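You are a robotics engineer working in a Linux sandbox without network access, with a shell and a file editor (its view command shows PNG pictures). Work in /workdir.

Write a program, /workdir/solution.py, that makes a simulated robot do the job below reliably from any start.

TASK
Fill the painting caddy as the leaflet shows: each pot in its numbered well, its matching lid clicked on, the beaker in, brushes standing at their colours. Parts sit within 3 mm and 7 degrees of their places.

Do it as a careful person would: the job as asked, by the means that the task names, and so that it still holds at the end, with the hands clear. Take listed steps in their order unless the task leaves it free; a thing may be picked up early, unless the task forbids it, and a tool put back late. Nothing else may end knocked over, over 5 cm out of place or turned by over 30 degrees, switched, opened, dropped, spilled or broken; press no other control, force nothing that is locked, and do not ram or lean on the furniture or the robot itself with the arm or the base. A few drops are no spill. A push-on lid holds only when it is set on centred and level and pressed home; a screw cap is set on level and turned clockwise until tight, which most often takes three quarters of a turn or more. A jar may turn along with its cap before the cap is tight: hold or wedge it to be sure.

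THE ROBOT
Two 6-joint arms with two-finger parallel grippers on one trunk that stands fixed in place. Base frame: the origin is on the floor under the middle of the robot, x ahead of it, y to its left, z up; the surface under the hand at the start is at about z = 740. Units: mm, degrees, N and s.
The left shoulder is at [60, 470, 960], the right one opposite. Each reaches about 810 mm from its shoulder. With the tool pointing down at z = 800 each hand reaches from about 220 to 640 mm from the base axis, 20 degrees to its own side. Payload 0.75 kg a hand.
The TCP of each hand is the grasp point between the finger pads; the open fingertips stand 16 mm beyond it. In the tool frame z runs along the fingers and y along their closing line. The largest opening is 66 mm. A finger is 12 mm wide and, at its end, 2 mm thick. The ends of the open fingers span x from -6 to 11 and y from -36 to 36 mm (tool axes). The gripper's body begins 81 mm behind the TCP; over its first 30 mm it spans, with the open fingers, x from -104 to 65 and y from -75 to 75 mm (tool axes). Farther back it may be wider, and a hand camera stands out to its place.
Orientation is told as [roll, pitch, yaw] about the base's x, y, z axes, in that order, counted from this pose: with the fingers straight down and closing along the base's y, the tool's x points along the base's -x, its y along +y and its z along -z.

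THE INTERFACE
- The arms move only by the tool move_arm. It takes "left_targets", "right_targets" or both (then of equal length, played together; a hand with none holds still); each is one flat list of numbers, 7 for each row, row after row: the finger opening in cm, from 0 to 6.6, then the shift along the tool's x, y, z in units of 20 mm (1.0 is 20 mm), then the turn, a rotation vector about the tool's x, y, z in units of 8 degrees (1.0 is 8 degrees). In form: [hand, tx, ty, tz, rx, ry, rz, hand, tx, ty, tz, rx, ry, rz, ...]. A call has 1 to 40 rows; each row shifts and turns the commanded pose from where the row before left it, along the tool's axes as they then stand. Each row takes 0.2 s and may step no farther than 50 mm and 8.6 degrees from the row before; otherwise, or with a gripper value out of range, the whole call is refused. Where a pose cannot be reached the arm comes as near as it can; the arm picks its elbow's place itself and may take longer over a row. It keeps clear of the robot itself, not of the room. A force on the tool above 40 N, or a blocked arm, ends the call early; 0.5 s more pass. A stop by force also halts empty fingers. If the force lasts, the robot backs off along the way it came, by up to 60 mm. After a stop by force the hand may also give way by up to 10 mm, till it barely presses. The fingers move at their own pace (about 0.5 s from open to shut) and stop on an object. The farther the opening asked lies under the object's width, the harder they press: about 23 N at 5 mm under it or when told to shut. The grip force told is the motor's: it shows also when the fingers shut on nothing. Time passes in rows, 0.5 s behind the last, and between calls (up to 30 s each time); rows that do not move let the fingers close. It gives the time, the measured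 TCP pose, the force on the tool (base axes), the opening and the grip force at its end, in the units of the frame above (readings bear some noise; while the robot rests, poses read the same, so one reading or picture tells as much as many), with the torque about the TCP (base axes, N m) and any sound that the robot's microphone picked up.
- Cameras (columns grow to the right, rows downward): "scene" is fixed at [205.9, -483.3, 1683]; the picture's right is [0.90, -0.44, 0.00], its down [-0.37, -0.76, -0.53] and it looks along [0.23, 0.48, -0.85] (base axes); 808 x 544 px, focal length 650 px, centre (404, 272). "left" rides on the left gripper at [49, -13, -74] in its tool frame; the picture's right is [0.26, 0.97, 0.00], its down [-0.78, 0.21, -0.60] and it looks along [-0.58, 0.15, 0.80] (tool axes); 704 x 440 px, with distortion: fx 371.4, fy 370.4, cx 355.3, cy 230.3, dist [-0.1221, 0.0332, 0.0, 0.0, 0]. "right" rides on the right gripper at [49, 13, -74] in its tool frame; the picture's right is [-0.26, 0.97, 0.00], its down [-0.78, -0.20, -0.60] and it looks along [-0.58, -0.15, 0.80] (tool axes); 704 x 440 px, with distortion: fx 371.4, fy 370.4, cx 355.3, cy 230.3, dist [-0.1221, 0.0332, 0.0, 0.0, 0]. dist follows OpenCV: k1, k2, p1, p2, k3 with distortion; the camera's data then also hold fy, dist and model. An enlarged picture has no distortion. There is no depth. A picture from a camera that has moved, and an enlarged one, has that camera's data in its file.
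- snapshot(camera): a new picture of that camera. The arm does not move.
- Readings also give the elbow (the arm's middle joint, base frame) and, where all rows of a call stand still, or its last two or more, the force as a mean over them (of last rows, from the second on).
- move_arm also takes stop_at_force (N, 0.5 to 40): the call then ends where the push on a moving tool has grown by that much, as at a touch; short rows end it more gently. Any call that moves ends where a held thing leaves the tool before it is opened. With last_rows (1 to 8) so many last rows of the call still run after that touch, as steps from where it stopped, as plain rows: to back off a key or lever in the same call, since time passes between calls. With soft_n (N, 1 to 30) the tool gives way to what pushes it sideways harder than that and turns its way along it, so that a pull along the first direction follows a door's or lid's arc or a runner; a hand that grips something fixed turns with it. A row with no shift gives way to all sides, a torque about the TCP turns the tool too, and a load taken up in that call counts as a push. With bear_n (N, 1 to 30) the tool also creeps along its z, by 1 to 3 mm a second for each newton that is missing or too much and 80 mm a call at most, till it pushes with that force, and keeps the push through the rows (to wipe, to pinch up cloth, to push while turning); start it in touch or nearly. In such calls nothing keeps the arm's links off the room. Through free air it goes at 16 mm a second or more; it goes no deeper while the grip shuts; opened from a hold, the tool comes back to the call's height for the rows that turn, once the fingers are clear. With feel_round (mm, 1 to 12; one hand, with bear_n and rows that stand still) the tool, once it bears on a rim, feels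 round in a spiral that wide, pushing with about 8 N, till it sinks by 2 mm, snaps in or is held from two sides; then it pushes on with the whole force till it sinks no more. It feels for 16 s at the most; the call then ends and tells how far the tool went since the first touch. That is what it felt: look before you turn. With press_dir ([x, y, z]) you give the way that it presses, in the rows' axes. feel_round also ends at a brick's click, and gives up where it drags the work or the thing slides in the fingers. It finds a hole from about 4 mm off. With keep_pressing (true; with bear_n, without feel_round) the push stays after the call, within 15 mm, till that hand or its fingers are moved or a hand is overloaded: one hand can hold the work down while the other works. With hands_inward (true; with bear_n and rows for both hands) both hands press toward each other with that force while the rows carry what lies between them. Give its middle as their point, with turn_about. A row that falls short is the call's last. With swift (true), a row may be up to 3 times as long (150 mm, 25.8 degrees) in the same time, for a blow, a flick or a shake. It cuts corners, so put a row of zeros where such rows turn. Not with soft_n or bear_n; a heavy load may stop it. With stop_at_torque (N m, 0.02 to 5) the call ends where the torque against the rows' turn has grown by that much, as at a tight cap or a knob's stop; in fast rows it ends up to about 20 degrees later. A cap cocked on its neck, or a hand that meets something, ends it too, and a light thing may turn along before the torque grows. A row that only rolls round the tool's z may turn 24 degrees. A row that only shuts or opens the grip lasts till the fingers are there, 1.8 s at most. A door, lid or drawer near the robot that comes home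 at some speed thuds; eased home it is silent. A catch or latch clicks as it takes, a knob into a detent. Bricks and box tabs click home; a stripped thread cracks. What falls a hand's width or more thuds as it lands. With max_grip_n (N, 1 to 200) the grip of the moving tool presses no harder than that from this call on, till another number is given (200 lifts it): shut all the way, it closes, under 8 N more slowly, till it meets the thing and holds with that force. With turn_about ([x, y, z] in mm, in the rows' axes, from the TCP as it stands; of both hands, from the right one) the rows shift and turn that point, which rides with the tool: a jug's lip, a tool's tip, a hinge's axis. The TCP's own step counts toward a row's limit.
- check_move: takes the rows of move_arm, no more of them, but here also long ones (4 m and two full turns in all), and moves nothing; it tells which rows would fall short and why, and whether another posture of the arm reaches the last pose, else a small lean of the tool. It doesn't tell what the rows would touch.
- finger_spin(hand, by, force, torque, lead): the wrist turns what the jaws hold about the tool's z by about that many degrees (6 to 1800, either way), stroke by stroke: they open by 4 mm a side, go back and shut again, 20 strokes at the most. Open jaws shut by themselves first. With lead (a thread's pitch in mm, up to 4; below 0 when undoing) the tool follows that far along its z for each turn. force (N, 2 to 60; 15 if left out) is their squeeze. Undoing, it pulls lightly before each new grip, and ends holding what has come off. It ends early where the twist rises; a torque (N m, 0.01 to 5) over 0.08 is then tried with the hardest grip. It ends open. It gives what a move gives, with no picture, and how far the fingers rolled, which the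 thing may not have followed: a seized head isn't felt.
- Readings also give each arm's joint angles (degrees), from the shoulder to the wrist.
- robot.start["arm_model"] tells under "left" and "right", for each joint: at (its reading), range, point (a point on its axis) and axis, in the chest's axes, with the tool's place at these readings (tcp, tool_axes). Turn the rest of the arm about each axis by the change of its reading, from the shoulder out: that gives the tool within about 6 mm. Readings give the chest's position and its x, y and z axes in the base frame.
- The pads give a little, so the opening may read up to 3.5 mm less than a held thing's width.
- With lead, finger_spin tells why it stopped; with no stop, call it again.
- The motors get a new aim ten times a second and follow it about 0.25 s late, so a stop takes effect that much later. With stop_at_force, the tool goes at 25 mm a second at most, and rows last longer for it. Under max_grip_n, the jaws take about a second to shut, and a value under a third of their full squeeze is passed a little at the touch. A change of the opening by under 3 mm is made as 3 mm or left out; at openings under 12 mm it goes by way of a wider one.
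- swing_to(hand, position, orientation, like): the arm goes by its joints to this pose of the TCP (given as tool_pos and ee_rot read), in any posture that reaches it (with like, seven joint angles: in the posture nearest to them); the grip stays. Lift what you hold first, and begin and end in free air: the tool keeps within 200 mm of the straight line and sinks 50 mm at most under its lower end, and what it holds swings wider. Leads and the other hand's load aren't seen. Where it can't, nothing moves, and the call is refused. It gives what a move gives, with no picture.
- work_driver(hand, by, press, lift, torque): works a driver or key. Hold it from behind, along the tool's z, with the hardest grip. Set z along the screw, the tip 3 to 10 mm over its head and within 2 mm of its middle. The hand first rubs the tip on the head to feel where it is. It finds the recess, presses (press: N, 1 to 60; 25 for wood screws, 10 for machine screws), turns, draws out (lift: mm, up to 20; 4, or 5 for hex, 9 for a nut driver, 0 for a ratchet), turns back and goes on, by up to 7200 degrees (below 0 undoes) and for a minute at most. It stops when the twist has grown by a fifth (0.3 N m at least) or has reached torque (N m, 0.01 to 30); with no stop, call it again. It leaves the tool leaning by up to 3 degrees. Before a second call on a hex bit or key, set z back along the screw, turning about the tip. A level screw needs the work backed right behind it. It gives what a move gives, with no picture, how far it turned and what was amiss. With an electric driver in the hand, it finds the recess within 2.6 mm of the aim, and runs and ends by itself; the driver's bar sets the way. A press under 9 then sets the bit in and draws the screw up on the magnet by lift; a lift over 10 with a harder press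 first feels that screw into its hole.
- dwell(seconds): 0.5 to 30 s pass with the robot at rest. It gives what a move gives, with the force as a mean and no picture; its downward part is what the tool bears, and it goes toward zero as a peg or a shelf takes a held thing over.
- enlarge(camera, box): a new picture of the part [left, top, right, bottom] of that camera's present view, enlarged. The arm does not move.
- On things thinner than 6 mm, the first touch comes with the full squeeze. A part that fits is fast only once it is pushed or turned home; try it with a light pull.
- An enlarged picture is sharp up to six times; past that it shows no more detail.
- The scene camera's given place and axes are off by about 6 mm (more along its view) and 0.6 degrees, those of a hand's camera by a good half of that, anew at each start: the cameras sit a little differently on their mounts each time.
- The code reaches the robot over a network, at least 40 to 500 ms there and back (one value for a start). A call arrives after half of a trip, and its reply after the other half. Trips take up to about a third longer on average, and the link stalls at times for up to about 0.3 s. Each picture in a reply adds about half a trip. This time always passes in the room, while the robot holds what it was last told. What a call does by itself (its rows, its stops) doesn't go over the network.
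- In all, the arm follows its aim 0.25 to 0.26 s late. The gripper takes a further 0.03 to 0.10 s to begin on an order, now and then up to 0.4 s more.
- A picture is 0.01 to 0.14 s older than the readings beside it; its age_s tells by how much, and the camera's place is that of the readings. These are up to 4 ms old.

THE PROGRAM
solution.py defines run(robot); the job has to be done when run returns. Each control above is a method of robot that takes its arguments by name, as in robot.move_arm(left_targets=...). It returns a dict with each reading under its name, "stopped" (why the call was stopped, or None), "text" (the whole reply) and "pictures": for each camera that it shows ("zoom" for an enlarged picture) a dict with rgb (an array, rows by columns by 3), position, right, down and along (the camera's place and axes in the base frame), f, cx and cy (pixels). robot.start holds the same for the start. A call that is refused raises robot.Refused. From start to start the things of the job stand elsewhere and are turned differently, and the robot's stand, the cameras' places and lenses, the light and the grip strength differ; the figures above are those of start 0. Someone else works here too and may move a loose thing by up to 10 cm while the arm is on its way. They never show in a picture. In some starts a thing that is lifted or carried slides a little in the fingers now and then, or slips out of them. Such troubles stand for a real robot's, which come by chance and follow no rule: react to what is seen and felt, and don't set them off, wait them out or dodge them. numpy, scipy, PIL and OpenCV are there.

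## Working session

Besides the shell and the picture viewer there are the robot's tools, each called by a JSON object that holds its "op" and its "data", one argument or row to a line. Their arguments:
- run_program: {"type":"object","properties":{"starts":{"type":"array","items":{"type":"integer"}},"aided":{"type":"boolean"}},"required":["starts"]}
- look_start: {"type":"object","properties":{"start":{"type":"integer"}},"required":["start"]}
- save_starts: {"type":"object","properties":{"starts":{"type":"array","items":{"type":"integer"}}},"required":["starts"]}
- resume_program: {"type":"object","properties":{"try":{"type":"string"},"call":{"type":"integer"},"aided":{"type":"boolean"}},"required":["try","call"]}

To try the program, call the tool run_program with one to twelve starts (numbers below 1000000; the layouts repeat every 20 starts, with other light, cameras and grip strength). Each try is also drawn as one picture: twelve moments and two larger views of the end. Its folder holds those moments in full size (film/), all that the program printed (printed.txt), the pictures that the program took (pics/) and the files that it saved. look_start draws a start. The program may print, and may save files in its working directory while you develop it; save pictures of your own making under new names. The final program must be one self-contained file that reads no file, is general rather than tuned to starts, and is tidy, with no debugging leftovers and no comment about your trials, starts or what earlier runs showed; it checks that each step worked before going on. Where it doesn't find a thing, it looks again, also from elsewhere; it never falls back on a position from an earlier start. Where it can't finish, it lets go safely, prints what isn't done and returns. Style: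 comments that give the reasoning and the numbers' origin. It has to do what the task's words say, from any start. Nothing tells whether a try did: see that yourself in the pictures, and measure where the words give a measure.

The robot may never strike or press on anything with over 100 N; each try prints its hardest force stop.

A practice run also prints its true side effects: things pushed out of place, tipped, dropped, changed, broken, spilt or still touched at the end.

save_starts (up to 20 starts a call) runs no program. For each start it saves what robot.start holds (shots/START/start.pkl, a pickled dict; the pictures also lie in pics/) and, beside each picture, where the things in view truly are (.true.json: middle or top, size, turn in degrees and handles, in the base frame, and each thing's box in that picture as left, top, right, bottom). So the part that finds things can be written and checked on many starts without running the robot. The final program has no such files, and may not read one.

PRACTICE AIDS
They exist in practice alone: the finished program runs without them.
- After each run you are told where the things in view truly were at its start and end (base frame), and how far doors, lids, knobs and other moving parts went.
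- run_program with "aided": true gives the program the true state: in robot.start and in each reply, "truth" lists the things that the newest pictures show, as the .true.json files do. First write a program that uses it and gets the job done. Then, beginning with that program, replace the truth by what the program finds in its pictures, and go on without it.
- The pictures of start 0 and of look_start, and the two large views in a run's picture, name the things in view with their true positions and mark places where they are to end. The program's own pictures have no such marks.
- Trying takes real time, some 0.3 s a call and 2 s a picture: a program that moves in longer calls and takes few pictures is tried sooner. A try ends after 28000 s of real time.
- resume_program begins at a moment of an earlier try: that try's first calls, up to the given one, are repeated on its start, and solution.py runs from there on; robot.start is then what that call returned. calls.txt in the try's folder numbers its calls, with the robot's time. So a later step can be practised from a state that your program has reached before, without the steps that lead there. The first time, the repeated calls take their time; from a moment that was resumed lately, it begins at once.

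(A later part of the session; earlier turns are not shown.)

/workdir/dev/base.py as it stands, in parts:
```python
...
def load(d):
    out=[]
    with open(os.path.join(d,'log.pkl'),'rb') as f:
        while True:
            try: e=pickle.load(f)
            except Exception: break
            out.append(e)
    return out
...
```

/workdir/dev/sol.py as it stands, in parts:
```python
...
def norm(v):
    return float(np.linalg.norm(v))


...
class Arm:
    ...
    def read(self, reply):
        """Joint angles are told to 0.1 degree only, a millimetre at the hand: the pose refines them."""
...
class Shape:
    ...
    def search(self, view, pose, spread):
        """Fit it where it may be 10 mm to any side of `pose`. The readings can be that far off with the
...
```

{"op": "run_program", "data": {
  "starts": [4030,4007,4013,4023]
}}

```text
start 4030: the program ran to its end; ended at 1036 s after 802 calls; force stops 0; side effects: none; picture: runs/042_start4030/film.png
truly, at the start (base frame, mm): painting caddy middle [628.0, 90.0, 764.0], turned -91.0 degrees; yellow paint pot middle [545.0, 383.0, 758.0], turned -77.0 degrees; orange paint pot middle [443.0, 460.0, 758.0], turned -118.0 degrees; red paint pot middle [580.0, 527.0, 758.0], turned -34.0 degrees; pink paint pot middle [449.0, 217.0, 758.0], turned -127.0 degrees; purple paint pot middle [343.0, 469.0, 758.0], turned -132.0 degrees; blue paint pot middle [618.0, 450.0, 758.0], turned -84.0 degrees; green paint pot middle [450.0, 368.0, 758.0], turned -143.0 degrees; black paint pot middle [492.0, 307.0, 758.0], turned -74.0 degrees; rinse beaker middle [766.0, 301.0, 775.0], turned -98.0 degrees; teal class brush middle [560.0, -314.0, 756.0], turned -121.0 degrees; white class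 brush middle [538.0, -352.0, 756.0], turned -121.0 degrees; orange class brush middle [583.0, -276.0, 756.0], turned -121.0 degrees; yellow pot lid middle [503.0, -56.0, 745.0], turned -71.0 degrees; orange pot lid middle [679.0, -111.0, 745.0], turned -83.0 degrees; red pot lid middle [328.0, -35.0, 745.0], turned -84.0 degrees
truly, at the end (base frame, mm): painting caddy middle [602.0, 97.0, 764.0], turned -104.0 degrees; yellow paint pot middle [673.0, 211.0, 774.0], turned -93.0 degrees; orange paint pot middle [660.0, 156.0, 774.0], turned -133.0 degrees; red paint pot middle [646.0, 103.0, 774.0], turned -52.0 degrees; pink paint pot middle [633.0, 48.0, 774.0], turned -114.0 degrees; purple paint pot middle [607.0, 227.0, 774.0], turned -155.0 degrees; blue paint pot middle [594.0, 173.0, 774.0], turned -97.0 degrees; green paint pot middle [580.0, 119.0, 774.0], turned -139.0 degrees; black paint pot middle [567.0, 64.0, 774.0], turned -112.0 degrees; rinse beaker middle [545.0, -9.0, 791.0], turned -129.0 degrees; teal class brush middle [632.0, 1.0, 836.0], turned -39.0 degrees; white class brush middle [625.0, -28.0, 836.0], turned -36.0 degrees; orange class brush middle [617.0, -57.0, 836.0], turned -39.0 degrees; yellow pot lid middle [673.0, 211.0, 790.0], turned -34.0 degrees; orange pot lid middle [660.0, 156.0, 790.0], turned -22.0 degrees; red pot lid middle [646.0, 103.0, 790.0], turned -33.0 degrees
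The caddy is filled.

start 4007: the program ran to its end; ended at 1166 s after 802 calls; force stops 0; side effects: none; picture: runs/042_start4007/film.png
truly, at the start (base frame, mm): painting caddy middle [524.0, 14.0, 764.0], turned -89.0 degrees; yellow paint pot middle [535.0, 294.0, 758.0], turned -80.0 degrees; orange paint pot middle [381.0, 339.0, 758.0], turned -136.0 degrees; red paint pot middle [602.0, 457.0, 758.0], turned -58.0 degrees; pink paint pot middle [390.0, 221.0, 758.0], turned -143.0 degrees; purple paint pot middle [440.0, 446.0, 758.0], turned -93.0 degrees; green paint pot middle [474.0, 279.0, 758.0], turned -114.0 degrees; black paint pot middle [660.0, 140.0, 758.0], turned -61.0 degrees; rinse beaker middle [623.0, 284.0, 775.0], turned -58.0 degrees; teal class brush middle [458.0, -417.0, 756.0], turned -95.0 degrees; white class brush middle [454.0, -460.0, 756.0], turned -95.0 degrees; orange class brush middle [462.0, -372.0, 756.0], turned -95.0 degrees; yellow pot lid middle [532.0, -285.0, 745.0], turned -103.0 degrees; orange pot lid middle [652.0, -120.0, 745.0], turned -66.0 degrees; red pot lid middle [391.0, -224.0, 745.0], turned -115.0 degrees; pink pot lid middle [671.0, -192.0, 745.0], turned -105.0 degrees
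truly, at the end (base frame, mm): painting caddy middle [528.0, 22.0, 764.0], turned -91.0 degrees; yellow paint pot middle [571.0, 150.0, 774.0], turned -91.0 degrees; orange paint pot middle [570.0, 94.0, 774.0], turned -149.0 degrees; red paint pot middle [570.0, 37.0, 774.0], turned -96.0 degrees; pink paint pot middle [569.0, -18.0, 774.0], turned -166.0 degrees; purple paint pot middle [503.0, 150.0, 774.0], turned -94.0 degrees; blue paint pot middle [503.0, 94.0, 774.0], turned -157.0 degrees; green paint pot middle [502.0, 39.0, 774.0], turned -133.0 degrees; black paint pot middle [502.0, -18.0, 774.0], turned -81.0 degrees; rinse beaker middle [497.0, -93.0, 791.0], turned -91.0 degrees; teal class brush middle [580.0, -65.0, 836.0], turned -39.0 degrees; white class brush middle [579.0, -94.0, 836.0], turned -67.0 degrees; orange class brush middle [578.0, -124.0, 836.0], turned -44.0 degrees; yellow pot lid middle [571.0, 150.0, 790.0], turned -49.0 degrees; orange pot lid middle [652.0, -120.0, 745.0], turned -66.0 degrees; red pot lid middle [570.0, 37.0, 790.0], turned -84.0 degrees
A step has not worked: the orange lid is out of reach.
A step has not worked: the orange lid is out of reach.
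A step has not worked: the orange lid is out of reach.
A step has not worked: the orange lid is out of reach.
Not in place: orange lid.

start 4013: the program ran to its end; ended at 1419 s after 927 calls; force stops 0; side effects: none; picture: runs/042_start4013/film.png
truly, at the start (base frame, mm): painting caddy middle [527.0, -16.0, 764.0], turned -90.0 degrees; yellow paint pot middle [568.0, 278.0, 758.0], turned -79.0 degrees; orange paint pot middle [368.0, 327.0, 758.0], turned -98.0 degrees; red paint pot middle [651.0, 404.0, 758.0], turned -85.0 degrees; pink paint pot middle [444.0, 190.0, 758.0], turned -108.0 degrees; purple paint pot middle [381.0, 441.0, 758.0], turned -67.0 degrees; blue paint pot middle [595.0, 401.0, 758.0], turned -68.0 degrees; green paint pot middle [464.0, 305.0, 758.0], turned -103.0 degrees; black paint pot middle [585.0, 190.0, 758.0], turned -104.0 degrees; rinse beaker middle [659.0, 148.0, 775.0], turned -54.0 degrees; teal class brush middle [572.0, -418.0, 756.0], turned -106.0 degrees; white class brush middle [561.0, -460.0, 756.0], turned -106.0 degrees; orange class brush middle [584.0, -375.0, 756.0], turned -106.0 degrees; yellow pot lid middle [520.0, -304.0, 745.0], turned -88.0 degrees; orange pot lid middle [648.0, -116.0, 745.0], turned -101.0 degrees; red pot lid middle [352.0, -100.0, 745.0], turned -59.0 degrees
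truly, at the end (base frame, mm): painting caddy middle [534.0, 17.0, 764.0], turned -101.0 degrees; yellow paint pot middle [600.0, 134.0, 774.0], turned -75.0 degrees; orange paint pot middle [588.0, 80.0, 774.0], turned -152.0 degrees; red paint pot middle [578.0, 24.0, 774.0], turned -120.0 degrees; pink paint pot middle [568.0, -31.0, 774.0], turned -131.0 degrees; purple paint pot middle [533.0, 148.0, 774.0], turned -112.0 degrees; blue paint pot middle [522.0, 93.0, 774.0], turned -117.0 degrees; green paint pot middle [511.0, 38.0, 774.0], turned -141.0 degrees; black paint pot middle [500.0, -17.0, 774.0], turned -124.0 degrees; rinse beaker middle [482.0, -91.0, 791.0], turned -80.0 degrees; teal class brush middle [568.0, -77.0, 836.0], turned -29.0 degrees; white class brush middle [562.0, -106.0, 836.0], turned -71.0 degrees; orange class brush middle [557.0, -136.0, 836.0], turned -42.0 degrees; yellow pot lid middle [600.0, 134.0, 790.0], turned -62.0 degrees; orange pot lid middle [648.0, -116.0, 745.0], turned -101.0 degrees; red pot lid middle [578.0, 24.0, 790.0], turned -36.0 degrees
A step has not worked: the orange pot is no longer before the fingers.
A step has not worked: the arm has stopped short.
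The hands are not yet empty and clear: the arm has stopped short.
A step has not worked: the arm has stopped short.
A step has not worked: the arm has stopped short.
A step has not worked: the arm has stopped short.
The hands are not yet empty and clear: the arm has stopped short.
The hands are not yet empty and clear: the arm has stopped short.
The hands are not yet empty and clear: the arm has stopped short.
The hands are not yet empty and clear: the arm has stopped short.
A step has not worked: the arm has stopped short.
The hands are not yet empty and clear: the arm has stopped short.
The hands are not yet empty and clear: the arm has stopped short.
The hands are not yet empty and clear: the arm has stopped short.
The hands are not yet empty and clear: the arm has stopped short.
A step has not worked: the arm has stopped short.
The hands are not yet empty and clear: the arm has stopped short.
The hands are not yet empty and clear: the arm has stopped short.
The hands are not yet empty and clear: the arm has stopped short.
The hands are not yet empty and clear: the arm has stopped short.
A step has not worked: the arm has stopped short.
The hands are not yet empty and clear: the arm has stopped short.
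The hands are not yet empty and clear: the arm has stopped short.
The hands are not yet empty and clear: the arm has stopped short.
The hands are not yet empty and clear: the arm has stopped short.
A step has not worked: the orange lid is out of reach.
A step has not worked: the orange lid is out of reach.
Not in place: orange lid.

start 4023: the program ran to its end; ended at 1266 s after 731 calls; force stops 0; side effects: none; picture: runs/042_start4023/film.png
truly, at the start (base frame, mm): painting caddy middle [615.0, 108.0, 764.0], turned -85.0 degrees; yellow paint pot middle [407.0, 297.0, 758.0], turned -109.0 degrees; orange paint pot middle [400.0, 462.0, 758.0], turned -108.0 degrees; red paint pot middle [630.0, 518.0, 758.0], turned -79.0 degrees; pink paint pot middle [340.0, 280.0, 758.0], turned -156.0 degrees; purple paint pot middle [487.0, 511.0, 758.0], turned -103.0 degrees; blue paint pot middle [570.0, 439.0, 758.0], turned -41.0 degrees; green paint pot middle [431.0, 367.0, 758.0], turned -127.0 degrees; black paint pot middle [566.0, 359.0, 758.0], turned -80.0 degrees; rinse beaker middle [649.0, 346.0, 775.0], turned -94.0 degrees; teal class brush middle [508.0, -324.0, 756.0], turned -67.0 degrees; white class brush middle [525.0, -365.0, 756.0], turned -67.0 degrees; orange class brush middle [491.0, -283.0, 756.0], turned -67.0 degrees; yellow pot lid middle [517.0, -203.0, 745.0], turned -96.0 degrees; orange pot lid middle [663.0, -106.0, 745.0], turned -98.0 degrees; red pot lid middle [420.0, -87.0, 745.0], turned -100.0 degrees
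truly, at the end (base frame, mm): painting caddy middle [596.0, 104.0, 764.0], turned -93.0 degrees; yellow paint pot middle [646.0, 230.0, 774.0], turned -90.0 degrees; orange paint pot middle [642.0, 174.0, 774.0], turned -148.0 degrees; red paint pot middle [639.0, 118.0, 774.0], turned -131.0 degrees; pink paint pot middle [636.0, 63.0, 774.0], turned -173.0 degrees; purple paint pot middle [578.0, 234.0, 774.0], turned -134.0 degrees; blue paint pot middle [575.0, 178.0, 774.0], turned -84.0 degrees; green paint pot middle [572.0, 122.0, 774.0], turned -160.0 degrees; black paint pot middle [568.0, 66.0, 774.0], turned -121.0 degrees; rinse beaker middle [561.0, -10.0, 791.0], turned -122.0 degrees; teal class brush middle [644.0, 16.0, 836.0], turned -19.0 degrees; white class brush middle [642.0, -14.0, 836.0], turned -68.0 degrees; orange class brush middle [641.0, -44.0, 836.0], turned -41.0 degrees; yellow pot lid middle [646.0, 230.0, 790.0], turned -71.0 degrees; orange pot lid middle [642.0, 174.0, 790.0], turned -63.0 degrees; red pot lid middle [639.0, 118.0, 790.0], turned -105.0 degrees
A step has not worked: the blue lid is no longer before the fingers.
The caddy is filled.
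```

```bash
cd /workdir; grep -n -E "tow|TROUBLE|HEARD|=====|relay|make room" runs/042_start4013/log.txt | cut -c1-260 | grep -v "HEARD \['\|HEARD a" | head -90; grep -E "tow" runs/042_start4007/log.txt runs/042_start4030/log.txt runs/042_start4023/log.txt | cut -c1-200
```

```text
48:[51] ===== yellow pot
49:[51] tow right [150. -30.  26.] 31.068510036362227 10 [-1.77 36.64  0.    0.    0.   -3.3 ] 0
50:[51] relay pink pot left [400. 180. 740.] 0
56:[69] relay black pot left [360. 220. 740.] 0
65:[97] tow right [150. -30.  26.] 19.005703005349687 8 [ 0.68 41.25  0.04  0.    0.   -7.29] 0
69:[110] tow right [150. -30.  26.] 14.248925015880218 6 [ -0.    37.85   0.11   0.     0.   -10.1 ] 0
73:[122] tow right [150. -30.  26.] 9.263378404259583 4 [  2.38  40.2    0.06   0.     0.   -10.91] 0
74:[122] relay white beaker left [400. 100. 740.] 0
83:[160] tow right [150. -30.  26.] 8.606653874341532 4 [  2.35  40.9    0.09   0.     0.   -11.49] 0
87:[173] tow right [150. -30.  26.] 7.904154955685726 4 [  2.52  41.82   0.1    0.     0.   -12.13] 0
104:[211] ===== orange pot
108:[217] TROUBLE the orange pot is no longer before the fingers
109:[221] ===== orange pot
114:[228] HEARD None STOP None ["left hand out of reach, approached as far as the arm can: row 7 (row 7: the arm would meet the robot's body; short by 6.0 mm and 1.0 degrees)"]
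115:[229] HEARD None STOP None ["left hand out of reach, approached as far as the arm can: row 1 (row 1: the arm would meet the robot's body; short by 10.0 mm and 1.0 degrees)"]
116:[230] HEARD None STOP None ["left hand out of reach, approached as far as the arm can: row 1 (row 1: the arm would meet the robot's body; short by 10.0 mm and 1.0 degrees)"]
117:[230] TROUBLE the arm has stopped short
118:[233] HEARD None STOP None ["left hand out of reach, approached as far as the arm can: row 1 (row 1: the arm would meet the robot's body; short by 5.0 mm and 0.0 degrees)"]
119:[233] TROUBLE in recovery the arm has stopped short
120:[237] ===== orange pot
121:[238] HEARD None STOP None ["left hand out of reach, approached as far as the arm can: row 2 (row 2: the arm would meet the robot's body; short by 6.0 mm and 0.0 degrees)"]
122:[239] HEARD None STOP None ["left hand out of reach, approached as far as the arm can: row 1 (row 1: the arm would meet the robot's body; short by 9.0 mm and 0.0 degrees)"]
123:[240] HEARD None STOP None ["left hand out of reach, approached as far as the arm can: row 1 (row 1: the arm would meet the robot's body; short by 39.0 mm and 1.0 degrees)"]
124:[240] TROUBLE the arm has stopped short
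125:[243] ===== orange pot
126:[244] HEARD None STOP None ["left hand out of reach, approached as far as the arm can: row 3 (row 3: the arm would meet the robot's body; short by 8.0 mm and 0.0 degrees)"]
127:[245] HEARD None STOP None ["left hand out of reach, approached as far as the arm can: row 1 (row 1: the arm would meet the robot's body; short by 38.0 mm and 1.0 degrees)"]
128:[246] HEARD None STOP None ["left hand out of reach, approached as far as the arm can: row 1 (row 1: the arm would meet the robot's body; short by 38.0 mm and 1.0 degrees)"]
129:[246] TROUBLE the arm has stopped short
131:[249] ===== red pot
145:[274] ===== pink pot
164:[317] ===== purple pot
178:[345] ===== blue pot
192:[363] ===== green pot
206:[389] ===== black pot
220:[417] ===== orange pot
221:[418] HEARD None STOP None ["left hand out of reach, approached as far as the arm can: row 15 (row 15: the arm would meet the robot's body; short by 6.0 mm and 0.0 degrees)"]
222:[419] HEARD None STOP None ["left hand out of reach, approached as far as the arm can: row 1 (row 1: the arm would meet the robot's body; short by 10.0 mm and 1.0 degrees)"]
223:[420] HEARD None STOP None ["left hand out of reach, approached as far as the arm can: row 1 (row 1: the arm would meet the robot's body; short by 10.0 mm and 1.0 degrees)"]
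224:[420] TROUBLE the arm has stopped short
225:[423] HEARD None STOP None ["left hand out of reach, approached as far as the arm can: row 1 (row 1: the arm would meet the robot's body; short by 11.0 mm and 0.0 degrees)"]
226:[423] TROUBLE in recovery the arm has stopped short
227:[426] HEARD None STOP None ["left hand out of reach, approached as far as the arm can: row 1 (row 1: the arm would meet the robot's body; short by 13.0 mm and 0.0 degrees)"]
228:[426] TROUBLE in recovery the arm has stopped short
229:[429] HEARD None STOP None ["left hand out of reach, approached as far as the arm can: row 1 (row 1: the arm would meet the robot's body; short by 12.0 mm and 0.0 degrees)"]
230:[429] TROUBLE in recovery the arm has stopped short
231:[432] HEARD None STOP None ["left hand out of reach, approached as far as the arm can: row 1 (row 1: the arm would meet the robot's body; short by 12.0 mm and 0.0 degrees)"]
232:[432] TROUBLE in recovery the arm has stopped short
233:[432] ===== orange pot
234:[433] HEARD None STOP None ["left hand out of reach, approached as far as the arm can: row 1 (row 1: the arm would meet the robot's body; short by 8.0 mm and 1.0 degrees)"]
235:[434] HEARD None STOP None ["left hand out of reach, approached as far as the arm can: row 1 (row 1: the arm would meet the robot's body; short by 8.0 mm and 1.0 degrees)"]
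236:[435] HEARD None STOP None ["left hand out of reach, approached as far as the arm can: row 1 (row 1: the arm would meet the robot's body; short by 8.0 mm and 1.0 degrees)"]
237:[435] TROUBLE the arm has stopped short
238:[438] HEARD None STOP None ["left hand out of reach, approached as far as the arm can: row 1 (row 1: the arm would meet the robot's body; short by 12.0 mm and 0.0 degrees)"]
239:[438] TROUBLE in recovery the arm has stopped short
240:[441] HEARD None STOP None ["left hand out of reach, approached as far as the arm can: row 1 (row 1: the arm would meet the robot's body; short by 13.0 mm and 0.0 degrees)"]
241:[441] TROUBLE in recovery the arm has stopped short
242:[444] HEARD None STOP None ["left hand out of reach, approached as far as the arm can: row 1 (row 1: the arm would meet the robot's body; short by 12.0 mm and 0.0 degrees)"]
243:[444] TROUBLE in recovery the arm has stopped short
244:[447] HEARD None STOP None ["left hand out of reach, approached as far as the arm can: row 1 (row 1: the arm would meet the robot's body; short by 12.0 mm and 0.0 degrees)"]
245:[447] TROUBLE in recovery the arm has stopped short
246:[447] ===== orange pot
247:[448] HEARD None STOP None ["left hand out of reach, approached as far as the arm can: row 1 (row 1: the arm would meet the robot's body; short by 7.0 mm and 1.0 degrees)"]
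248:[449] HEARD None STOP None ["left hand out of reach, approached as far as the arm can: row 1 (row 1: the arm would meet the robot's body; short by 8.0 mm and 1.0 degrees)"]
249:[450] HEARD None STOP None ["left hand out of reach, approached as far as the arm can: row 1 (row 1: the arm would meet the robot's body; short by 8.0 mm and 1.0 degrees)"]
250:[450] TROUBLE the arm has stopped short
251:[453] HEARD None STOP None ["left hand out of reach, approached as far as the arm can: row 1 (row 1: the arm would meet the robot's body; short by 12.0 mm and 0.0 degrees)"]
252:[453] TROUBLE in recovery the arm has stopped short
253:[456] HEARD None STOP None ["left hand out of reach, approached as far as the arm can: row 1 (row 1: the arm would meet the robot's body; short by 13.0 mm and 0.0 degrees)"]
254:[456] TROUBLE in recovery the arm has stopped short
255:[459] HEARD None STOP None ["left hand out of reach, approached as far as the arm can: row 1 (row 1: the arm would meet the robot's body; short by 12.0 mm and 0.0 degrees)"]
256:[459] TROUBLE in recovery the arm has stopped short
257:[462] HEARD None STOP None ["left hand out of reach, approached as far as the arm can: row 1 (row 1: the arm would meet the robot's body; short by 12.0 mm and 0.0 degrees)"]
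258:[462] TROUBLE in recovery the arm has stopped short
259:[462] ===== orange pot
260:[463] HEARD None STOP None ["left hand out of reach, approached as far as the arm can: row 1 (row 1: the arm would meet the robot's body; short by 8.0 mm and 1.0 degrees)"]
261:[464] HEARD None STOP None ["left hand out of reach, approached as far as the arm can: row 1 (row 1: the arm would meet the robot's body; short by 8.0 mm and 1.0 degrees)"]
262:[465] HEARD None STOP None ["left hand out of reach, approached as far as the arm can: row 1 (row 1: the arm would meet the robot's body; short by 8.0 mm and 1.0 degrees)"]
263:[465] TROUBLE the arm has stopped short
264:[468] HEARD None STOP None ["left hand out of reach, approached as far as the arm can: row 1 (row 1: the arm would meet the robot's body; short by 12.0 mm and 0.0 degrees)"]
265:[468] TROUBLE in recovery the arm has stopped short
266:[471] HEARD None STOP None ["left hand out of reach, approached as far as the arm can: row 1 (row 1: the arm would meet the robot's body; short by 12.0 mm and 0.0 degrees)"]
267:[471] TROUBLE in recovery the arm has stopped short
268:[474] HEARD None STOP None ["left hand out of reach, approached as far as the arm can: row 1 (row 1: the arm would meet the robot's body; short by 12.0 mm and 0.0 degrees)"]
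269:[474] TROUBLE in recovery the arm has stopped short
270:[477] HEARD None STOP None ["left hand out of reach, approached as far as the arm can: row 1 (row 1: the arm would meet the robot's body; short by 12.0 mm and 0.0 degrees)"]
271:[477] TROUBLE in recovery the arm has stopped short
273:[477] ===== yellow lid
274:[477] relay yellow lid right [400.   0. 740.] 0
289:[516] HEARD snap STOP None []
runs/042_start4007/log.txt:[51] tow right [150. -30.  26.] 12.872346987877904 4 [-0.83 14.76  0.    0.    0.   -1.27] 0
runs/042_start4007/log.txt:[63] tow right [150. -30.  26.] 11.722744542436544 4 [ 0.18 16.29  0.05  0.    0.   -1.59] 0
runs/042_start4007/log.txt:[75] tow right [150. -30.  26.] 9.700944891389895 4 [ 1.55 19.13  0.04  0.    0.   -1.94] 0
runs/042_start4007/log.txt:[90] tow right [150. -30.  26.] 8.980686522005612 4 [ 1.23 19.76  0.05  0.    0.   -1.95] 0
runs/042_start4007/log.txt:[104] tow right [150. -30.  26.] 8.442835428076705 3 [ 1.14 16.27  0.08  0.    0.   -2.14] 0
runs/042_start4007/log.txt:[116] tow right [150. -30.  26.] 8.280519502945594 3 [ 0.77 15.89  0.02  0.    0.   -2.29] 0
runs/042_start4007/log.txt:[128] tow right [150. -30.  26.] 7.955584662128672 3 [ 2.37 17.69  0.08  0.    0.   -1.97] 0
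runs/042_start4007/log.txt:[140] tow right [150. -30.  26.] 7.550227050496119 3 [ 2.   17.88  0.02  0.    0.   -2.04] 0
runs/042_start4030/log.txt:[70] tow right [150. -30.  26.] 31.69236355098633 14 [-24.12  20.56   0.     0.     0.    -9.56] 0
runs/042_start4030/log.txt:[101] tow right [150. -30.  26.] 16.146765901637423 8 [-28.96  10.02   0.02   0.     0.   -12.75] 0
runs/042_start4023/log.txt:[52] tow right [150. -30.  26.] 32.50275522086565 11 [-24.07  -3.58   0.     0.     0.    -7.59] 0
```

```bash
cd /workdir; sed -n '104,120p;286,330p' runs/042_start4013/log.txt | cut -c1-220; grep -n "orange pot" runs/042_start4013/log.txt | cut -c1-200; grep -l "robot's body" runs/*/log.txt; cat dev/base.py; cat dev/pl.sh
```

```text
[211] ===== orange pot
[214]   hover 97 105 [-0.44 -0.35  0.62] orange
[214] fetch orange pot [-24.96  15.5  146.45   0.   -13.95  -0.  ] [-33.72  54.42  59.63 -15.97  36.28  28.3 ]
[217]   close 25 105 [-0.21  3.71  0.91  0.   -0.03  0.  ]
[217] TROUBLE the orange pot is no longer before the fingers
[221] ===== orange pot
[224]   hover 31 105 [-3.51 -2.78  0.44] None
[227]   seen orange pot [283.93 373.48 739.57] 80 80 274 
[227]   seen purple pot [380.83 441.44 740.14] 100 103 315 [-1.1   0.48  0.43]
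[227]   seen green pot [463.31 304.82 740.22] 87 106 352 [0.17 0.27 0.13]
[228] HEARD None STOP None ["left hand out of reach, approached as far as the arm can: row 7 (row 7: the arm would meet the robot's body; short by 6.0 mm and 1.0 degrees)"]
[229] HEARD None STOP None ["left hand out of reach, approached as far as the arm can: row 1 (row 1: the arm would meet the robot's body; short by 10.0 mm and 1.0 degrees)"]
[230] HEARD None STOP None ["left hand out of reach, approached as far as the arm can: row 1 (row 1: the arm would meet the robot's body; short by 10.0 mm and 1.0 degrees)"]
[230] TROUBLE the arm has stopped short
[233] HEARD None STOP None ["left hand out of reach, approached as far as the arm can: row 1 (row 1: the arm would meet the robot's body; short by 5.0 mm and 0.0 degrees)"]
[233] TROUBLE in recovery the arm has stopped short
[237] ===== orange pot
[509]   pot 57 61 [0.31 0.09 0.11]
[514]   ready [-0.09  0.03 -0.18]
[515]   pushed 3 [ 0.7  -0.12  0.97] [0.1 0.3 7.6] 35.0 False
[516] HEARD snap STOP None []
[516]   pushed 16 [ 0.43 -0.12 -0.44] [-3.5  2.4 19.2] 35.0 True
[520]   caddy_in 74 75 [ 0.52  0.28 -0.2  -0.09 -0.05  0.09]
[520]   check yellow lid 67 70 [ 0.81 -0.35  0.09 -0.23  0.09 -0.  ] yellow
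[520] DUMP yellow_lid
[520] ===== red lid
[522]   hover 69 73 [-0.63  0.87 -0.36] red
[522] fetch red lid [-63.    52.49  72.9    0.    18.61  -0.  ] [-40.86  56.28  55.36   0.    32.36   0.  ]
[524]   close 68 73 [-0.01  0.23  0.23 -0.14 -0.01 -0.  ]
[527]   shut [ 0.7  -0.51  0.54] 35.3
[530]   hold 51 52 0 0 [-0.23  0.24  0.48 -0.27 -0.13 -0.  ] 35.3
[530]   caddy_in 164 167 [-0.32  0.05  0.1  -0.05  0.15  0.02]
[530]   pot 72 76 [ 0.51 -0.18  0.16]
[536]   ready [ 0.25 -0.32 -0.2 ]
[537]   pushed 3 [0.05 0.04 0.69] [-9.6  8.5  6. ] 35.3 False
[538]   pushed 16 [ 0.38 -0.23  0.21] [-5.1  6.7 17.9] 35.3 False
[539] HEARD snap STOP None []
[539]   pushed 22 [ 0.84 -0.32 -0.82] [ 8.4 -6.9 23.1] 35.3 True
[543]   caddy_in 183 183 [ 0.02 -0.   -0.43 -0.13  0.05  0.03]
[543]   check red lid 66 70 [ 0.81 -0.74 -0.02 -0.18  0.05  0.  ] red
[543] DUMP red_lid
[543] ===== pink lid
[543] relay pink lid right [400.   0. 740.] 0
[546]   hover 72 73 [-0.36  1.46 -0.37] pink
[548]   close 71 73 [0.1  0.07 0.25 0.12 0.02 0.  ]
[554]   shut [0.78 0.05 1.38] 35.0
[557]   hold 43 51 0 0 [ 0.08  0.03  0.51  0.14 -0.13  0.  ] 35.0
[559]   pushed 1.5 [-0.79  1.12  0.44] [-6.3 -7.8  5. ] 35.0 False
[565]   hover 72 74 [ 0.01  0.73 -0.56] pink
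[565] fetch pink lid [ -68.76   58.     66.58   54.8    60.03 -110.72] [-40.87  60.46  51.75 -31.14  26.8   41.73]
[567]   close 70 73 [-0.04  0.11  0.06  0.01 -0.2   0.  ]
[570]   shut [ 0.42  0.62 -0.24] 35.0
[573]   hold 53 53 0 0 [-0.07  0.25  0.29 -0.24 -0.53  0.  ] 35.0
[573]   caddy_in 137 140 [-0.29  0.82  0.24 -0.04  0.19 -0.01]
[573]   pot 64 72 [0.47 0.31 0.01]
[576]   ready [-0.33  0.19  0.18]
[577]   pushed 3 [ 0.02 -0.8   0.93] [-9.   6.5  7.2] 35.0 False
[578] HEARD snap STOP None []
[578]   pushed 16 [ 0.21 -0.45 -0.37] [ 6.7 -7.4 16.1] 35.0 True
[582]   caddy_in 164 167 [-0.03  0.42 -0.34 -0.11  0.17 -0.04]
[582]   check pink lid 72 74 [ 0.42 -0.59  0.37 -0.43  0.01 -0.  ] pink
[582] DUMP pink_lid
17:[32]   seen orange pot [368.85 326.91 740.1 ] 89 100 348 
24:[38]   seen orange pot [367.51 327.41 739.68] 81 88 330 [-1.34  0.49 -0.42]
104:[211] ===== orange pot
106:[214] fetch orange pot [-24.96  15.5  146.45   0.   -13.95  -0.  ] [-33.72  54.42  59.63 -15.97  36.28  28.3 ]
108:[217] TROUBLE the orange pot is no longer before the fingers
109:[221] ===== orange pot
111:[227]   seen orange pot [283.93 373.48 739.57] 80 80 274 
120:[237] ===== orange pot
125:[243] ===== orange pot
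220:[417] ===== orange pot
233:[432] ===== orange pot
246:[447] ===== orange pot
259:[462] ===== orange pot
512:[883] ===== orange pot
514:[886] fetch orange pot [-23.48   7.05 162.84   0.   -17.9   -0.  ] [-31.84  59.99  46.99 -20.07  51.17  44.35]
526:[912]   check orange pot 68 76 [-0.36  0.15  0.08 -0.34 -0.22  0.  ] orange
536:[922]   check orange pot 69 76 [-0.28 -0.3   0.55 -0.48 -1.08  0.  ] orange
runs/042_start4013/log.txt
import numpy as np, pickle, time, os, cv2
from scipy.spatial.transform import Rotation as Rot
R0=np.diag([-1.,1,-1])
def rv(v): return Rot.from_rotvec(np.radians(v)).as_matrix()
def tov(R): return np.degrees(Rot.from_matrix(R).as_rotvec())
def Rz(a): return rv([0,0,a])
def Ry(a): return rv([0,a,0])
def Rx(a): return rv([a,0,0])
def from_rpy(e): return Rz(e[2])@Ry(e[1])@Rx(e[0])@R0
def to_rpy(R): return Rot.from_matrix(R@R0).as_euler('xyz',degrees=True)
def tool(heading,lean,roll=0): return Rz(heading)@Ry(-lean)@R0@Rz(roll)
SH={'left':np.array([60,470,960.]),'right':np.array([60,-470,960.])}
def heading(side,p): d=np.array(p[:2])-SH[side][:2]; return np.degrees(np.arctan2(d[1],d[0]))
class Rec:
    """records calls and replies"""
    def __init__(s,robot):
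        s.r=robot; s.Refused=robot.Refused; s.start=robot.start; s.f=open('log.pkl','wb'); s.n=0
        s.put('start',{},robot.start)
    def put(s,name,kw,r):
        o=dict(r); 
        o['pictures']={c:{k:(cv2.imencode('.jpg',v[...,::-1],[1,97,cv2.IMWRITE_JPEG_SAMPLING_FACTOR,cv2.IMWRITE_JPEG_SAMPLING_FACTOR_444])[1] if k=='rgb' else v) for k,v in p.items()} for c,p in r.get('pictures',{}).items()}
        pickle.dump((name,kw,o),s.f); s.f.flush()
    def note(s,**kw): pickle.dump(('note',kw,{'pictures':{}}),s.f); s.f.flush()
    def __getattr__(s,name):
        def call(**kw):
            r=getattr(s.r,name)(**kw); s.n+=1; s.put(name,kw,r); return r
        return call
def load(d):
    out=[]
    with open(os.path.join(d,'log.pkl'),'rb') as f:
        while True:
            try: e=pickle.load(f)
            except Exception: break
            out.append(e)
    return out
def img(p): return cv2.imdecode(p['rgb'],1)
class Arm:
    def __init__(s,robot,side):
        s.robot=robot; s.side=side; s.r=robot.start; s.grip=66
        s.p=s.pos()+[4,0,8]; s.R=R0.copy()
    def pos(s): return np.array(s.r[s.side+'_tool_pos'])
    def rot(s): return from_rpy(s.r[s.side+'_ee_rot'])
    def swing(s,p,R):
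        s.r=s.robot.swing_to(hand=s.side,position=[float(x) for x in p],orientation=[float(x) for x in to_rpy(R)]); s.p=np.array(p,float); s.R=R
    def rows(s,p,R=None,step=40,turn=8,grip=None,hold=0):
        if R is None: R=s.R
        if grip is not None: s.grip=grip
        p=np.array(p,float); w=tov(s.R.T@R); d=p-s.p
        n=int(max(1,np.ceil(np.linalg.norm(d)/step),np.ceil(np.linalg.norm(w)/turn))); out=[]
        for i in range(n):
            out+=[s.grip/10,*(s.R.T@d/n/20),*(w/n/8)]; s.R=s.R@rv(w/n)
        s.p=p; s.R=R
        return [float(x) for x in out+[s.grip/10,0,0,0,0,0,0]*hold]
    def send(s,rows,**kw):
        for i in range(0,len(rows),280):
            s.r=s.robot.move_arm(**{s.side+'_targets':rows[i:i+280]},**kw)
            if s.r['stopped']: print('STOP',s.r['stopped']); break
        return s.r
    def go(s,p,R=None,step=40,turn=8,grip=None,hold=1,**kw):
        r=s.send(s.rows(p,R,step,turn,grip,hold),**kw)
        if hasattr(s.robot,'note'): s.robot.note(side=s.side,cp=s.p.copy(),cR=s.R.copy())
        return r
    def snap(s): return s.robot.snapshot(camera=s.side)
#!/bin/bash
awk -F'[][]' -v a=$2 -v b=$3 '$2>=a && $2<=b' /workdir/runs/$1/log.txt | cut -c1-${4:-150}
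```

```bash
cd /workdir/dev; cat > t40.py <<'EOF'
import glob,re,numpy as np
np.set_printoptions(precision=0,suppress=True)
num=r'\[\s*([-\d.e+]+)\s+([-\d.e+]+)\s+([-\d.e+]+)\s*\]'
n=0;runs=0
for f in sorted(glob.glob('../runs/*/log.txt')):
    r=f.split('/')[2]
    if int(r[:3])<16: continue
    L=open(f).read().splitlines()
    if not any('DUMP survey' in l for l in L): continue
    runs+=1; last={}; surveyed=False; held=None; out=[]
    for l in L:
        if 'DUMP survey' in l: surveyed=True
        m=re.search(r'relay (\w+ \w+) \w+ '+num,l)
        if m: pend=(m.group(1),np.array(m.groups()[1:],float))
        if 'pushed 1.5' in l: last[pend[0]]=pend[1]
        m=re.search(r'===== (\w+ \w+)',l)
        if m and m.group(1)!=held: held=m.group(1); shut=False
        if ' shut ' in l: shut=True
        m=re.search(r'seen (\w+ \w+) '+num,l)
        if m:
            p=np.array(m.groups()[1:],float); t=m.group(1)
            if surveyed and t in last and np.linalg.norm(p-last[t])>20: out.append('%s %s->%s d%.0f%s'%(t,last[t][:2],p[:2],np.linalg.norm(p-last[t]),' (after grip)' if shut and t==held else ''))
            last[t]=p
    if out: print(r,'; '.join(out)); n+=1
print(n,runs)
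EOF
python3 t40.py | cut -c1-220
```

```text
Traceback (most recent call last):
  File "/workdir/dev/t40.py", line 15, in <module>
    if 'pushed 1.5' in l: last[pend[0]]=pend[1]
                                        ^^^^
NameError: name 'pend' is not defined
```

```bash
cd /workdir/dev; cat > t41.py <<'EOF'
import base,sys,numpy as np
np.set_printoptions(precision=1,suppress=True,linewidth=200)
L=[e for e in base.load('../runs/'+sys.argv[1]) if e[0]!='note']
side=sys.argv[2]
for i in range(int(sys.argv[3]),int(sys.argv[4])):
    n,kw,r=L[i]
    print(i,n,len(kw.get(side+'_targets',[]))//7,r.get(side+'_tool_pos'),r.get(side+'_joint angles'),r.get(side+'_mean force',r.get(side+'_wrist_force')),r.get(side+'_grip_width'))
EOF
python3 t41.py 042_start4013 left 227 241; python3 t41.py 042_start4013 right 86 110;  python3 t41.py 042_start4023 right 54 64
```

```text
227 snapshot 0 None None None None
228 move_arm 7 [254.0, 386.7, 841.4] [23.2, -22.9, 0.0, 168.5, 1.3, 3.1, -0.3] [5.2, -2.5, -1.5] 49.5
229 move_arm 1 [254.0, 386.9, 841.4] [23.2, -23.0, 0.0, 168.6, 0.9, 3.1, -0.1] [4.8, -2.2, -2.2] 49.5
230 move_arm 1 [253.9, 387.0, 841.3] [23.2, -23.0, 0.0, 168.6, 0.9, 3.1, -0.1] [4.7, -1.8, -2.4] 49.5
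231 move_arm 1 [253.8, 387.1, 841.2] [23.2, -23.0, 0.0, 168.6, 0.9, 3.1, -0.1] [4.81, -1.89, -1.78] 49.5
232 move_arm 1 [253.9, 387.2, 841.2] [23.1, -23.0, 0.0, 168.6, -0.2, 3.1, 0.8] [0.72, 0.15, -1.84] 62.4
233 move_arm 2 [251.7, 388.7, 847.5] [23.0, -26.1, 0.0, 168.6, -0.2, 6.0, 0.9] [4.3, -2.5, -2.2] 62.4
234 move_arm 1 [251.3, 388.9, 847.7] [23.0, -26.3, 0.0, 168.6, -0.1, 6.2, 0.8] [4.29, -2.24, -3.09] 62.4
235 move_arm 1 [251.3, 389.2, 847.3] [23.0, -26.3, 0.0, 168.7, -0.9, 6.4, 1.5] [0.79, 0.17, -1.59] 65.3
236 move_arm 1 [245.7, 390.9, 857.5] [23.4, -32.0, 0.0, 168.6, -1.3, 11.9, 2.3] [1.8, 0.6, -4.0] 65.3
237 move_arm 5 [220.2, 399.0, 895.5] [24.1, -52.3, 0.0, 166.7, -0.3, 34.7, 1.8] [-0.9, 0.9, -5.3] 65.3
238 move_arm 4 [234.6, 393.6, 872.4] [23.6, -40.9, 0.0, 168.5, 0.0, 21.0, 1.3] [0.8, -1.3, 3.3] 49.5
239 move_arm 4 [234.6, 393.6, 872.0] [23.6, -40.8, 0.0, 168.5, 0.0, 20.9, 1.2] [1.2, -1.9, 4.6] 49.5
240 move_arm 1 [234.6, 393.9, 871.8] [23.6, -40.8, 0.0, 168.5, 0.0, 20.9, 1.2] [-0.1, -1.2, 4.1] 49.5
86 move_arm 13 [488.7, -167.7, 836.1] [36.1, 37.2, 0.0, 78.1, -2.8, 57.7, 42.2] [-9.6, -6.6, 1.0] 37.0
87 snapshot 0 None None None None
88 move_arm 6 [494.7, -171.0, 794.8] [35.6, 41.8, 0.0, 78.5, -3.5, 52.9, 42.5] [1.7, 1.8, 3.6] 37.0
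89 move_arm 6 [497.1, -171.6, 776.2] [35.4, 44.0, 0.0, 78.1, -3.7, 51.1, 42.7] [-8.4, -6.3, 2.9] 37.0
90 move_arm 1 [497.6, -171.9, 776.1] [35.4, 44.1, 0.0, 78.1, -3.9, 51.1, 42.8] [7.3, 4.9, -2.1] 37.0
91 move_arm 1 [496.7, -171.1, 776.2] [35.5, 44.1, 0.0, 78.1, -3.6, 51.2, 42.8] [1.14, 1.41, -0.91] 20.1
92 move_arm 11 [495.3, -151.0, 775.7] [37.8, 47.2, 0.0, 72.0, -5.0, 56.0, 49.7] [-10.4, -15.2, 5.4] 20.1
93 move_arm 1 [495.5, -150.9, 775.7] [37.7, 47.2, 0.0, 72.0, -4.9, 56.0, 49.6] [3.0, 2.7, -0.8] 20.1
94 move_arm 1 [495.8, -151.4, 775.8] [37.7, 47.2, 0.0, 72.0, -5.1, 56.0, 49.6] [2.49, 1.7, -1.36] 37.0
95 move_arm 6 [486.9, -147.9, 835.1] [38.6, 40.6, 0.0, 72.1, -4.7, 62.5, 49.6] [1.3, 1.0, -4.4] 37.0
96 move_arm 11 [437.0, -68.9, 986.0] [45.5, 33.8, 0.0, 54.9, 3.4, 81.5, 1.6] [0.7, 0.8, -4.0] 66.0
97 snapshot 0 None None None None
98 move_arm 10 [486.4, -149.7, 836.3] [38.0, 39.4, 0.0, 74.1, -3.4, 60.4, 47.1] [1.4, 1.4, 3.8] 37.0
99 snapshot 0 None None None None
100 move_arm 6 [492.7, -151.2, 792.6] [37.6, 44.2, 0.0, 74.2, -3.9, 55.4, 47.7] [-9.2, -6.8, 1.7] 37.0
101 move_arm 6 [495.4, -151.0, 775.1] [37.4, 46.4, 0.0, 73.7, -3.9, 53.7, 47.7] [-7.7, -6.6, 2.0] 37.0
102 move_arm 1 [496.5, -151.7, 775.7] [37.4, 46.3, 0.0, 73.8, -4.3, 53.5, 48.0] [9.1, 8.1, -4.0] 37.0
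103 move_arm 1 [497.9, -151.2, 775.7] [37.4, 46.3, 0.0, 73.9, -4.5, 53.0, 48.2] [6.7, 4.6, -1.8] 37.0
104 move_arm 1 [497.6, -151.3, 775.7] [37.4, 46.3, 0.0, 73.9, -4.4, 53.1, 47.9] [3.89, 2.86, -0.64] 20.1
105 move_arm 9 [490.3, -141.2, 775.2] [39.3, 47.2, 0.0, 72.2, -6.4, 55.2, 55.4] [-9.9, -13.4, 6.7] 20.5
106 move_arm 1 [490.4, -141.2, 775.2] [39.3, 47.2, 0.0, 72.2, -6.3, 55.2, 55.1] [6.2, 6.1, 0.6] 20.5
107 move_arm 1 [491.3, -140.5, 775.1] [39.3, 47.2, 0.0, 72.2, -6.3, 54.8, 55.2] [7.5, 6.58, -1.0] 37.6
108 move_arm 6 [481.5, -139.1, 833.1] [40.1, 40.5, 0.0, 72.7, -5.9, 61.2, 55.2] [-0.9, -0.8, -5.4] 37.6
109 move_arm 11 [437.3, -65.3, 987.7] [45.8, 34.3, 0.0, 53.9, 3.3, 81.7, 1.6] [3.9, 3.7, -2.9] 66.0
54 snapshot 0 None None None None
55 move_arm 6 [581.8, -41.5, 795.6] [46.6, 61.3, 0.0, 48.8, -37.4, 44.2, 63.0] [-10.7, -11.9, 2.4] 37.0
56 move_arm 6 [591.3, -39.1, 776.8] [46.1, 66.0, 0.0, 43.0, -36.4, 44.9, 61.2] [-11.9, -12.7, 3.1] 37.0
57 move_arm 1 [592.0, -38.0, 779.5] [46.1, 66.1, 0.0, 42.1, -36.0, 45.5, 60.8] [-6.3, -6.8, 1.1] 37.0
58 move_arm 1 [592.4, -38.9, 779.5] [46.0, 66.1, 0.0, 42.1, -36.0, 45.6, 60.5] [-6.21, -5.9, 1.75] 20.4
59 move_arm 12 [552.9, -38.0, 780.0] [50.1, 61.7, 0.0, 51.2, -42.6, 48.6, 75.8] [15.0, 14.5, -6.2] 20.2
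60 move_arm 1 [552.8, -38.0, 780.0] [50.2, 61.7, 0.0, 51.2, -42.6, 48.6, 75.8] [-4.7, -4.8, -0.8] 20.2
61 move_arm 1 [553.7, -36.7, 783.3] [50.1, 61.7, 0.0, 50.5, -42.2, 49.0, 75.6] [-7.03, -7.73, 1.13] 37.2
62 move_arm 6 [519.5, -33.6, 829.1] [53.1, 52.3, 0.0, 60.2, -43.0, 50.6, 78.0] [8.9, 10.7, -4.5] 37.2
63 move_arm 13 [477.9, -9.5, 967.8] [48.0, 45.3, 0.0, 39.5, -0.8, 75.3, -0.1] [4.4, 5.8, -0.8] 65.9
```

```bash
cd /workdir/dev; sed -i "s/^n=0;runs=0/n=0;runs=0;pend=None/; s/if 'pushed 1.5' in l:/if pend and 'pushed 1.5' in l:/; s/last={}; surveyed/pend=None; last={}; surveyed/" t40.py; python3 t40.py | cut -c1-200
```

```text
016_start2004 yellow pot [570. 395.]->[614. 334.] d75
016_start2005 white beaker [619. 313.]->[675. 316.] d57; white brush [ 548. -315.]->[ 359. -360.] d194 (after grip)
017_start2007 red lid [400.   0.]->[327. -27.] d78 (after grip)
017_start2014 pink lid [ 591. -196.]->[ 537. -232.] d65
017_start2015 black pot [494. 320.]->[464. 371.] d59
018_start2018 orange pot [393. 420.]->[456. 385.] d72 (after grip); red pot [342. 229.]->[626. 484.] d382; pink pot [526. 552.]->[342. 228.] d373 (after grip); pink lid [352. 215.]->[ 600. -226.] d506
018_start2019 orange pot [374. 464.]->[415. 421.] d60 (after grip); green pot [505. 378.]->[480. 140.] d239; pink lid [340.   0.]->[475.  46.] d143 (after grip); pink pot [394. 248.]->[453.  65.] d192
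018_start2020 orange pot [409. 462.]->[437. 427.] d44 (after grip); orange lid [360.   0.]->[462.  53.] d115 (after grip); white beaker [697. 376.]->[684. 314.] d63 (after grip); white brush [ 536. -3
023_start1000 orange lid [360.   0.]->[311.   7.] d50 (after grip)
023_start1038 pink pot [341. 229.]->[362. 254.] d33; pink pot [362. 254.]->[341. 230.] d31; pink pot [341. 230.]->[362. 255.] d32; pink pot [362. 255.]->[341. 230.] d33; blue lid [ 382. -160.]->[ 391.
023_start1051 black lid [ 483. -121.]->[ 560. -152.] d83
023_start1065 red pot [554. 542.]->[629. 600.] d95
023_start1077 orange lid [ 674. -132.]->[ 736. -148.] d63
023_start1078 pink pot [341. 229.]->[357. 248.] d25; pink pot [357. 248.]->[341. 230.] d25; pink pot [341. 230.]->[357. 248.] d25; pink pot [357. 248.]->[341. 229.] d25; pink pot [341. 229.]->[358. 24
023_start1079 blue pot [550. 459.]->[649. 461.] d98
029_start1038 blue lid [400.   0.]->[360.  37.] d54 (after grip)
029_start1078 blue pot [505. 479.]->[571. 473.] d66
029_start3001 white beaker [628. 307.]->[572. 364.] d80
029_start3003 green lid [400.   0.]->[309. -33.] d97 (after grip)
029_start3006 yellow pot [557. 403.]->[544. 458.] d57
029_start3007 pink lid [400.   0.]->[342.  33.] d67 (after grip)
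032_start1078 yellow pot [604. 428.]->[557. 499.] d85
032_start3008 orange pot [458. 456.]->[517. 495.] d71
032_start3009 yellow lid [400.   0.]->[404.  82.] d83 (after grip)
032_start3011 orange pot [406. 424.]->[313. 421.] d93
032_start3014 yellow lid [400.  20.]->[461. -27.] d77 (after grip)
032_start3015 black lid [ 477. -109.]->[ 421. -189.] d97
032_start3016 pink pot [386. 269.]->[302. 312.] d95
033_start3021 yellow pot [565. 390.]->[514. 388.] d51 (after grip); orange brush [ 610. -241.]->[ 363. -356.] d272 (after grip)
033_start3023 blue pot [569. 439.]->[499. 425.] d71
033_start3025 orange lid [400.  40.]->[405.  94.] d54 (after grip)
033_start3026 orange lid [400.  40.]->[311.  54.] d90; white brush [ 610. -380.]->[ 363. -363.] d248 (after grip)
033_start3028 yellow lid [400.   0.]->[444.  77.] d88 (after grip)
036_start3030 yellow lid [497. -56.]->[499.  -4.] d52
036_start3033 orange pot [367. 328.]->[302. 358.] d72
036_start3034 blue pot [589. 470.]->[553. 399.] d79
036_start3035 orange lid [400.   0.]->[338.  61.] d87 (after grip)
036_start3036 blue lid [ 426. -160.]->[392. -70.] d96
036_start3046 purple lid [400.   0.]->[470.  47.] d84 (after grip)
039_start4000 orange pot [408. 463.]->[497. 462.] d89
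039_start4002 pink lid [ 610. -190.]->[ 681. -123.] d97
039_start4008 green lid [400.   0.]->[425. -58.] d63 (after grip)
041_start4012 green pot [423. 416.]->[428. 363.] d54
041_start4016 purple lid [400.   0.]->[363. -64.] d74 (after grip)
041_start4017 yellow pot [558. 385.]->[489. 383.] d69
041_start4018 yellow pot [606. 427.]->[564. 374.] d68
042_start4013 orange pot [368. 327.]->[284. 373.] d95
042_start4023 blue lid [400.   0.]->[458.  23.] d63 (after grip)
48 109
```

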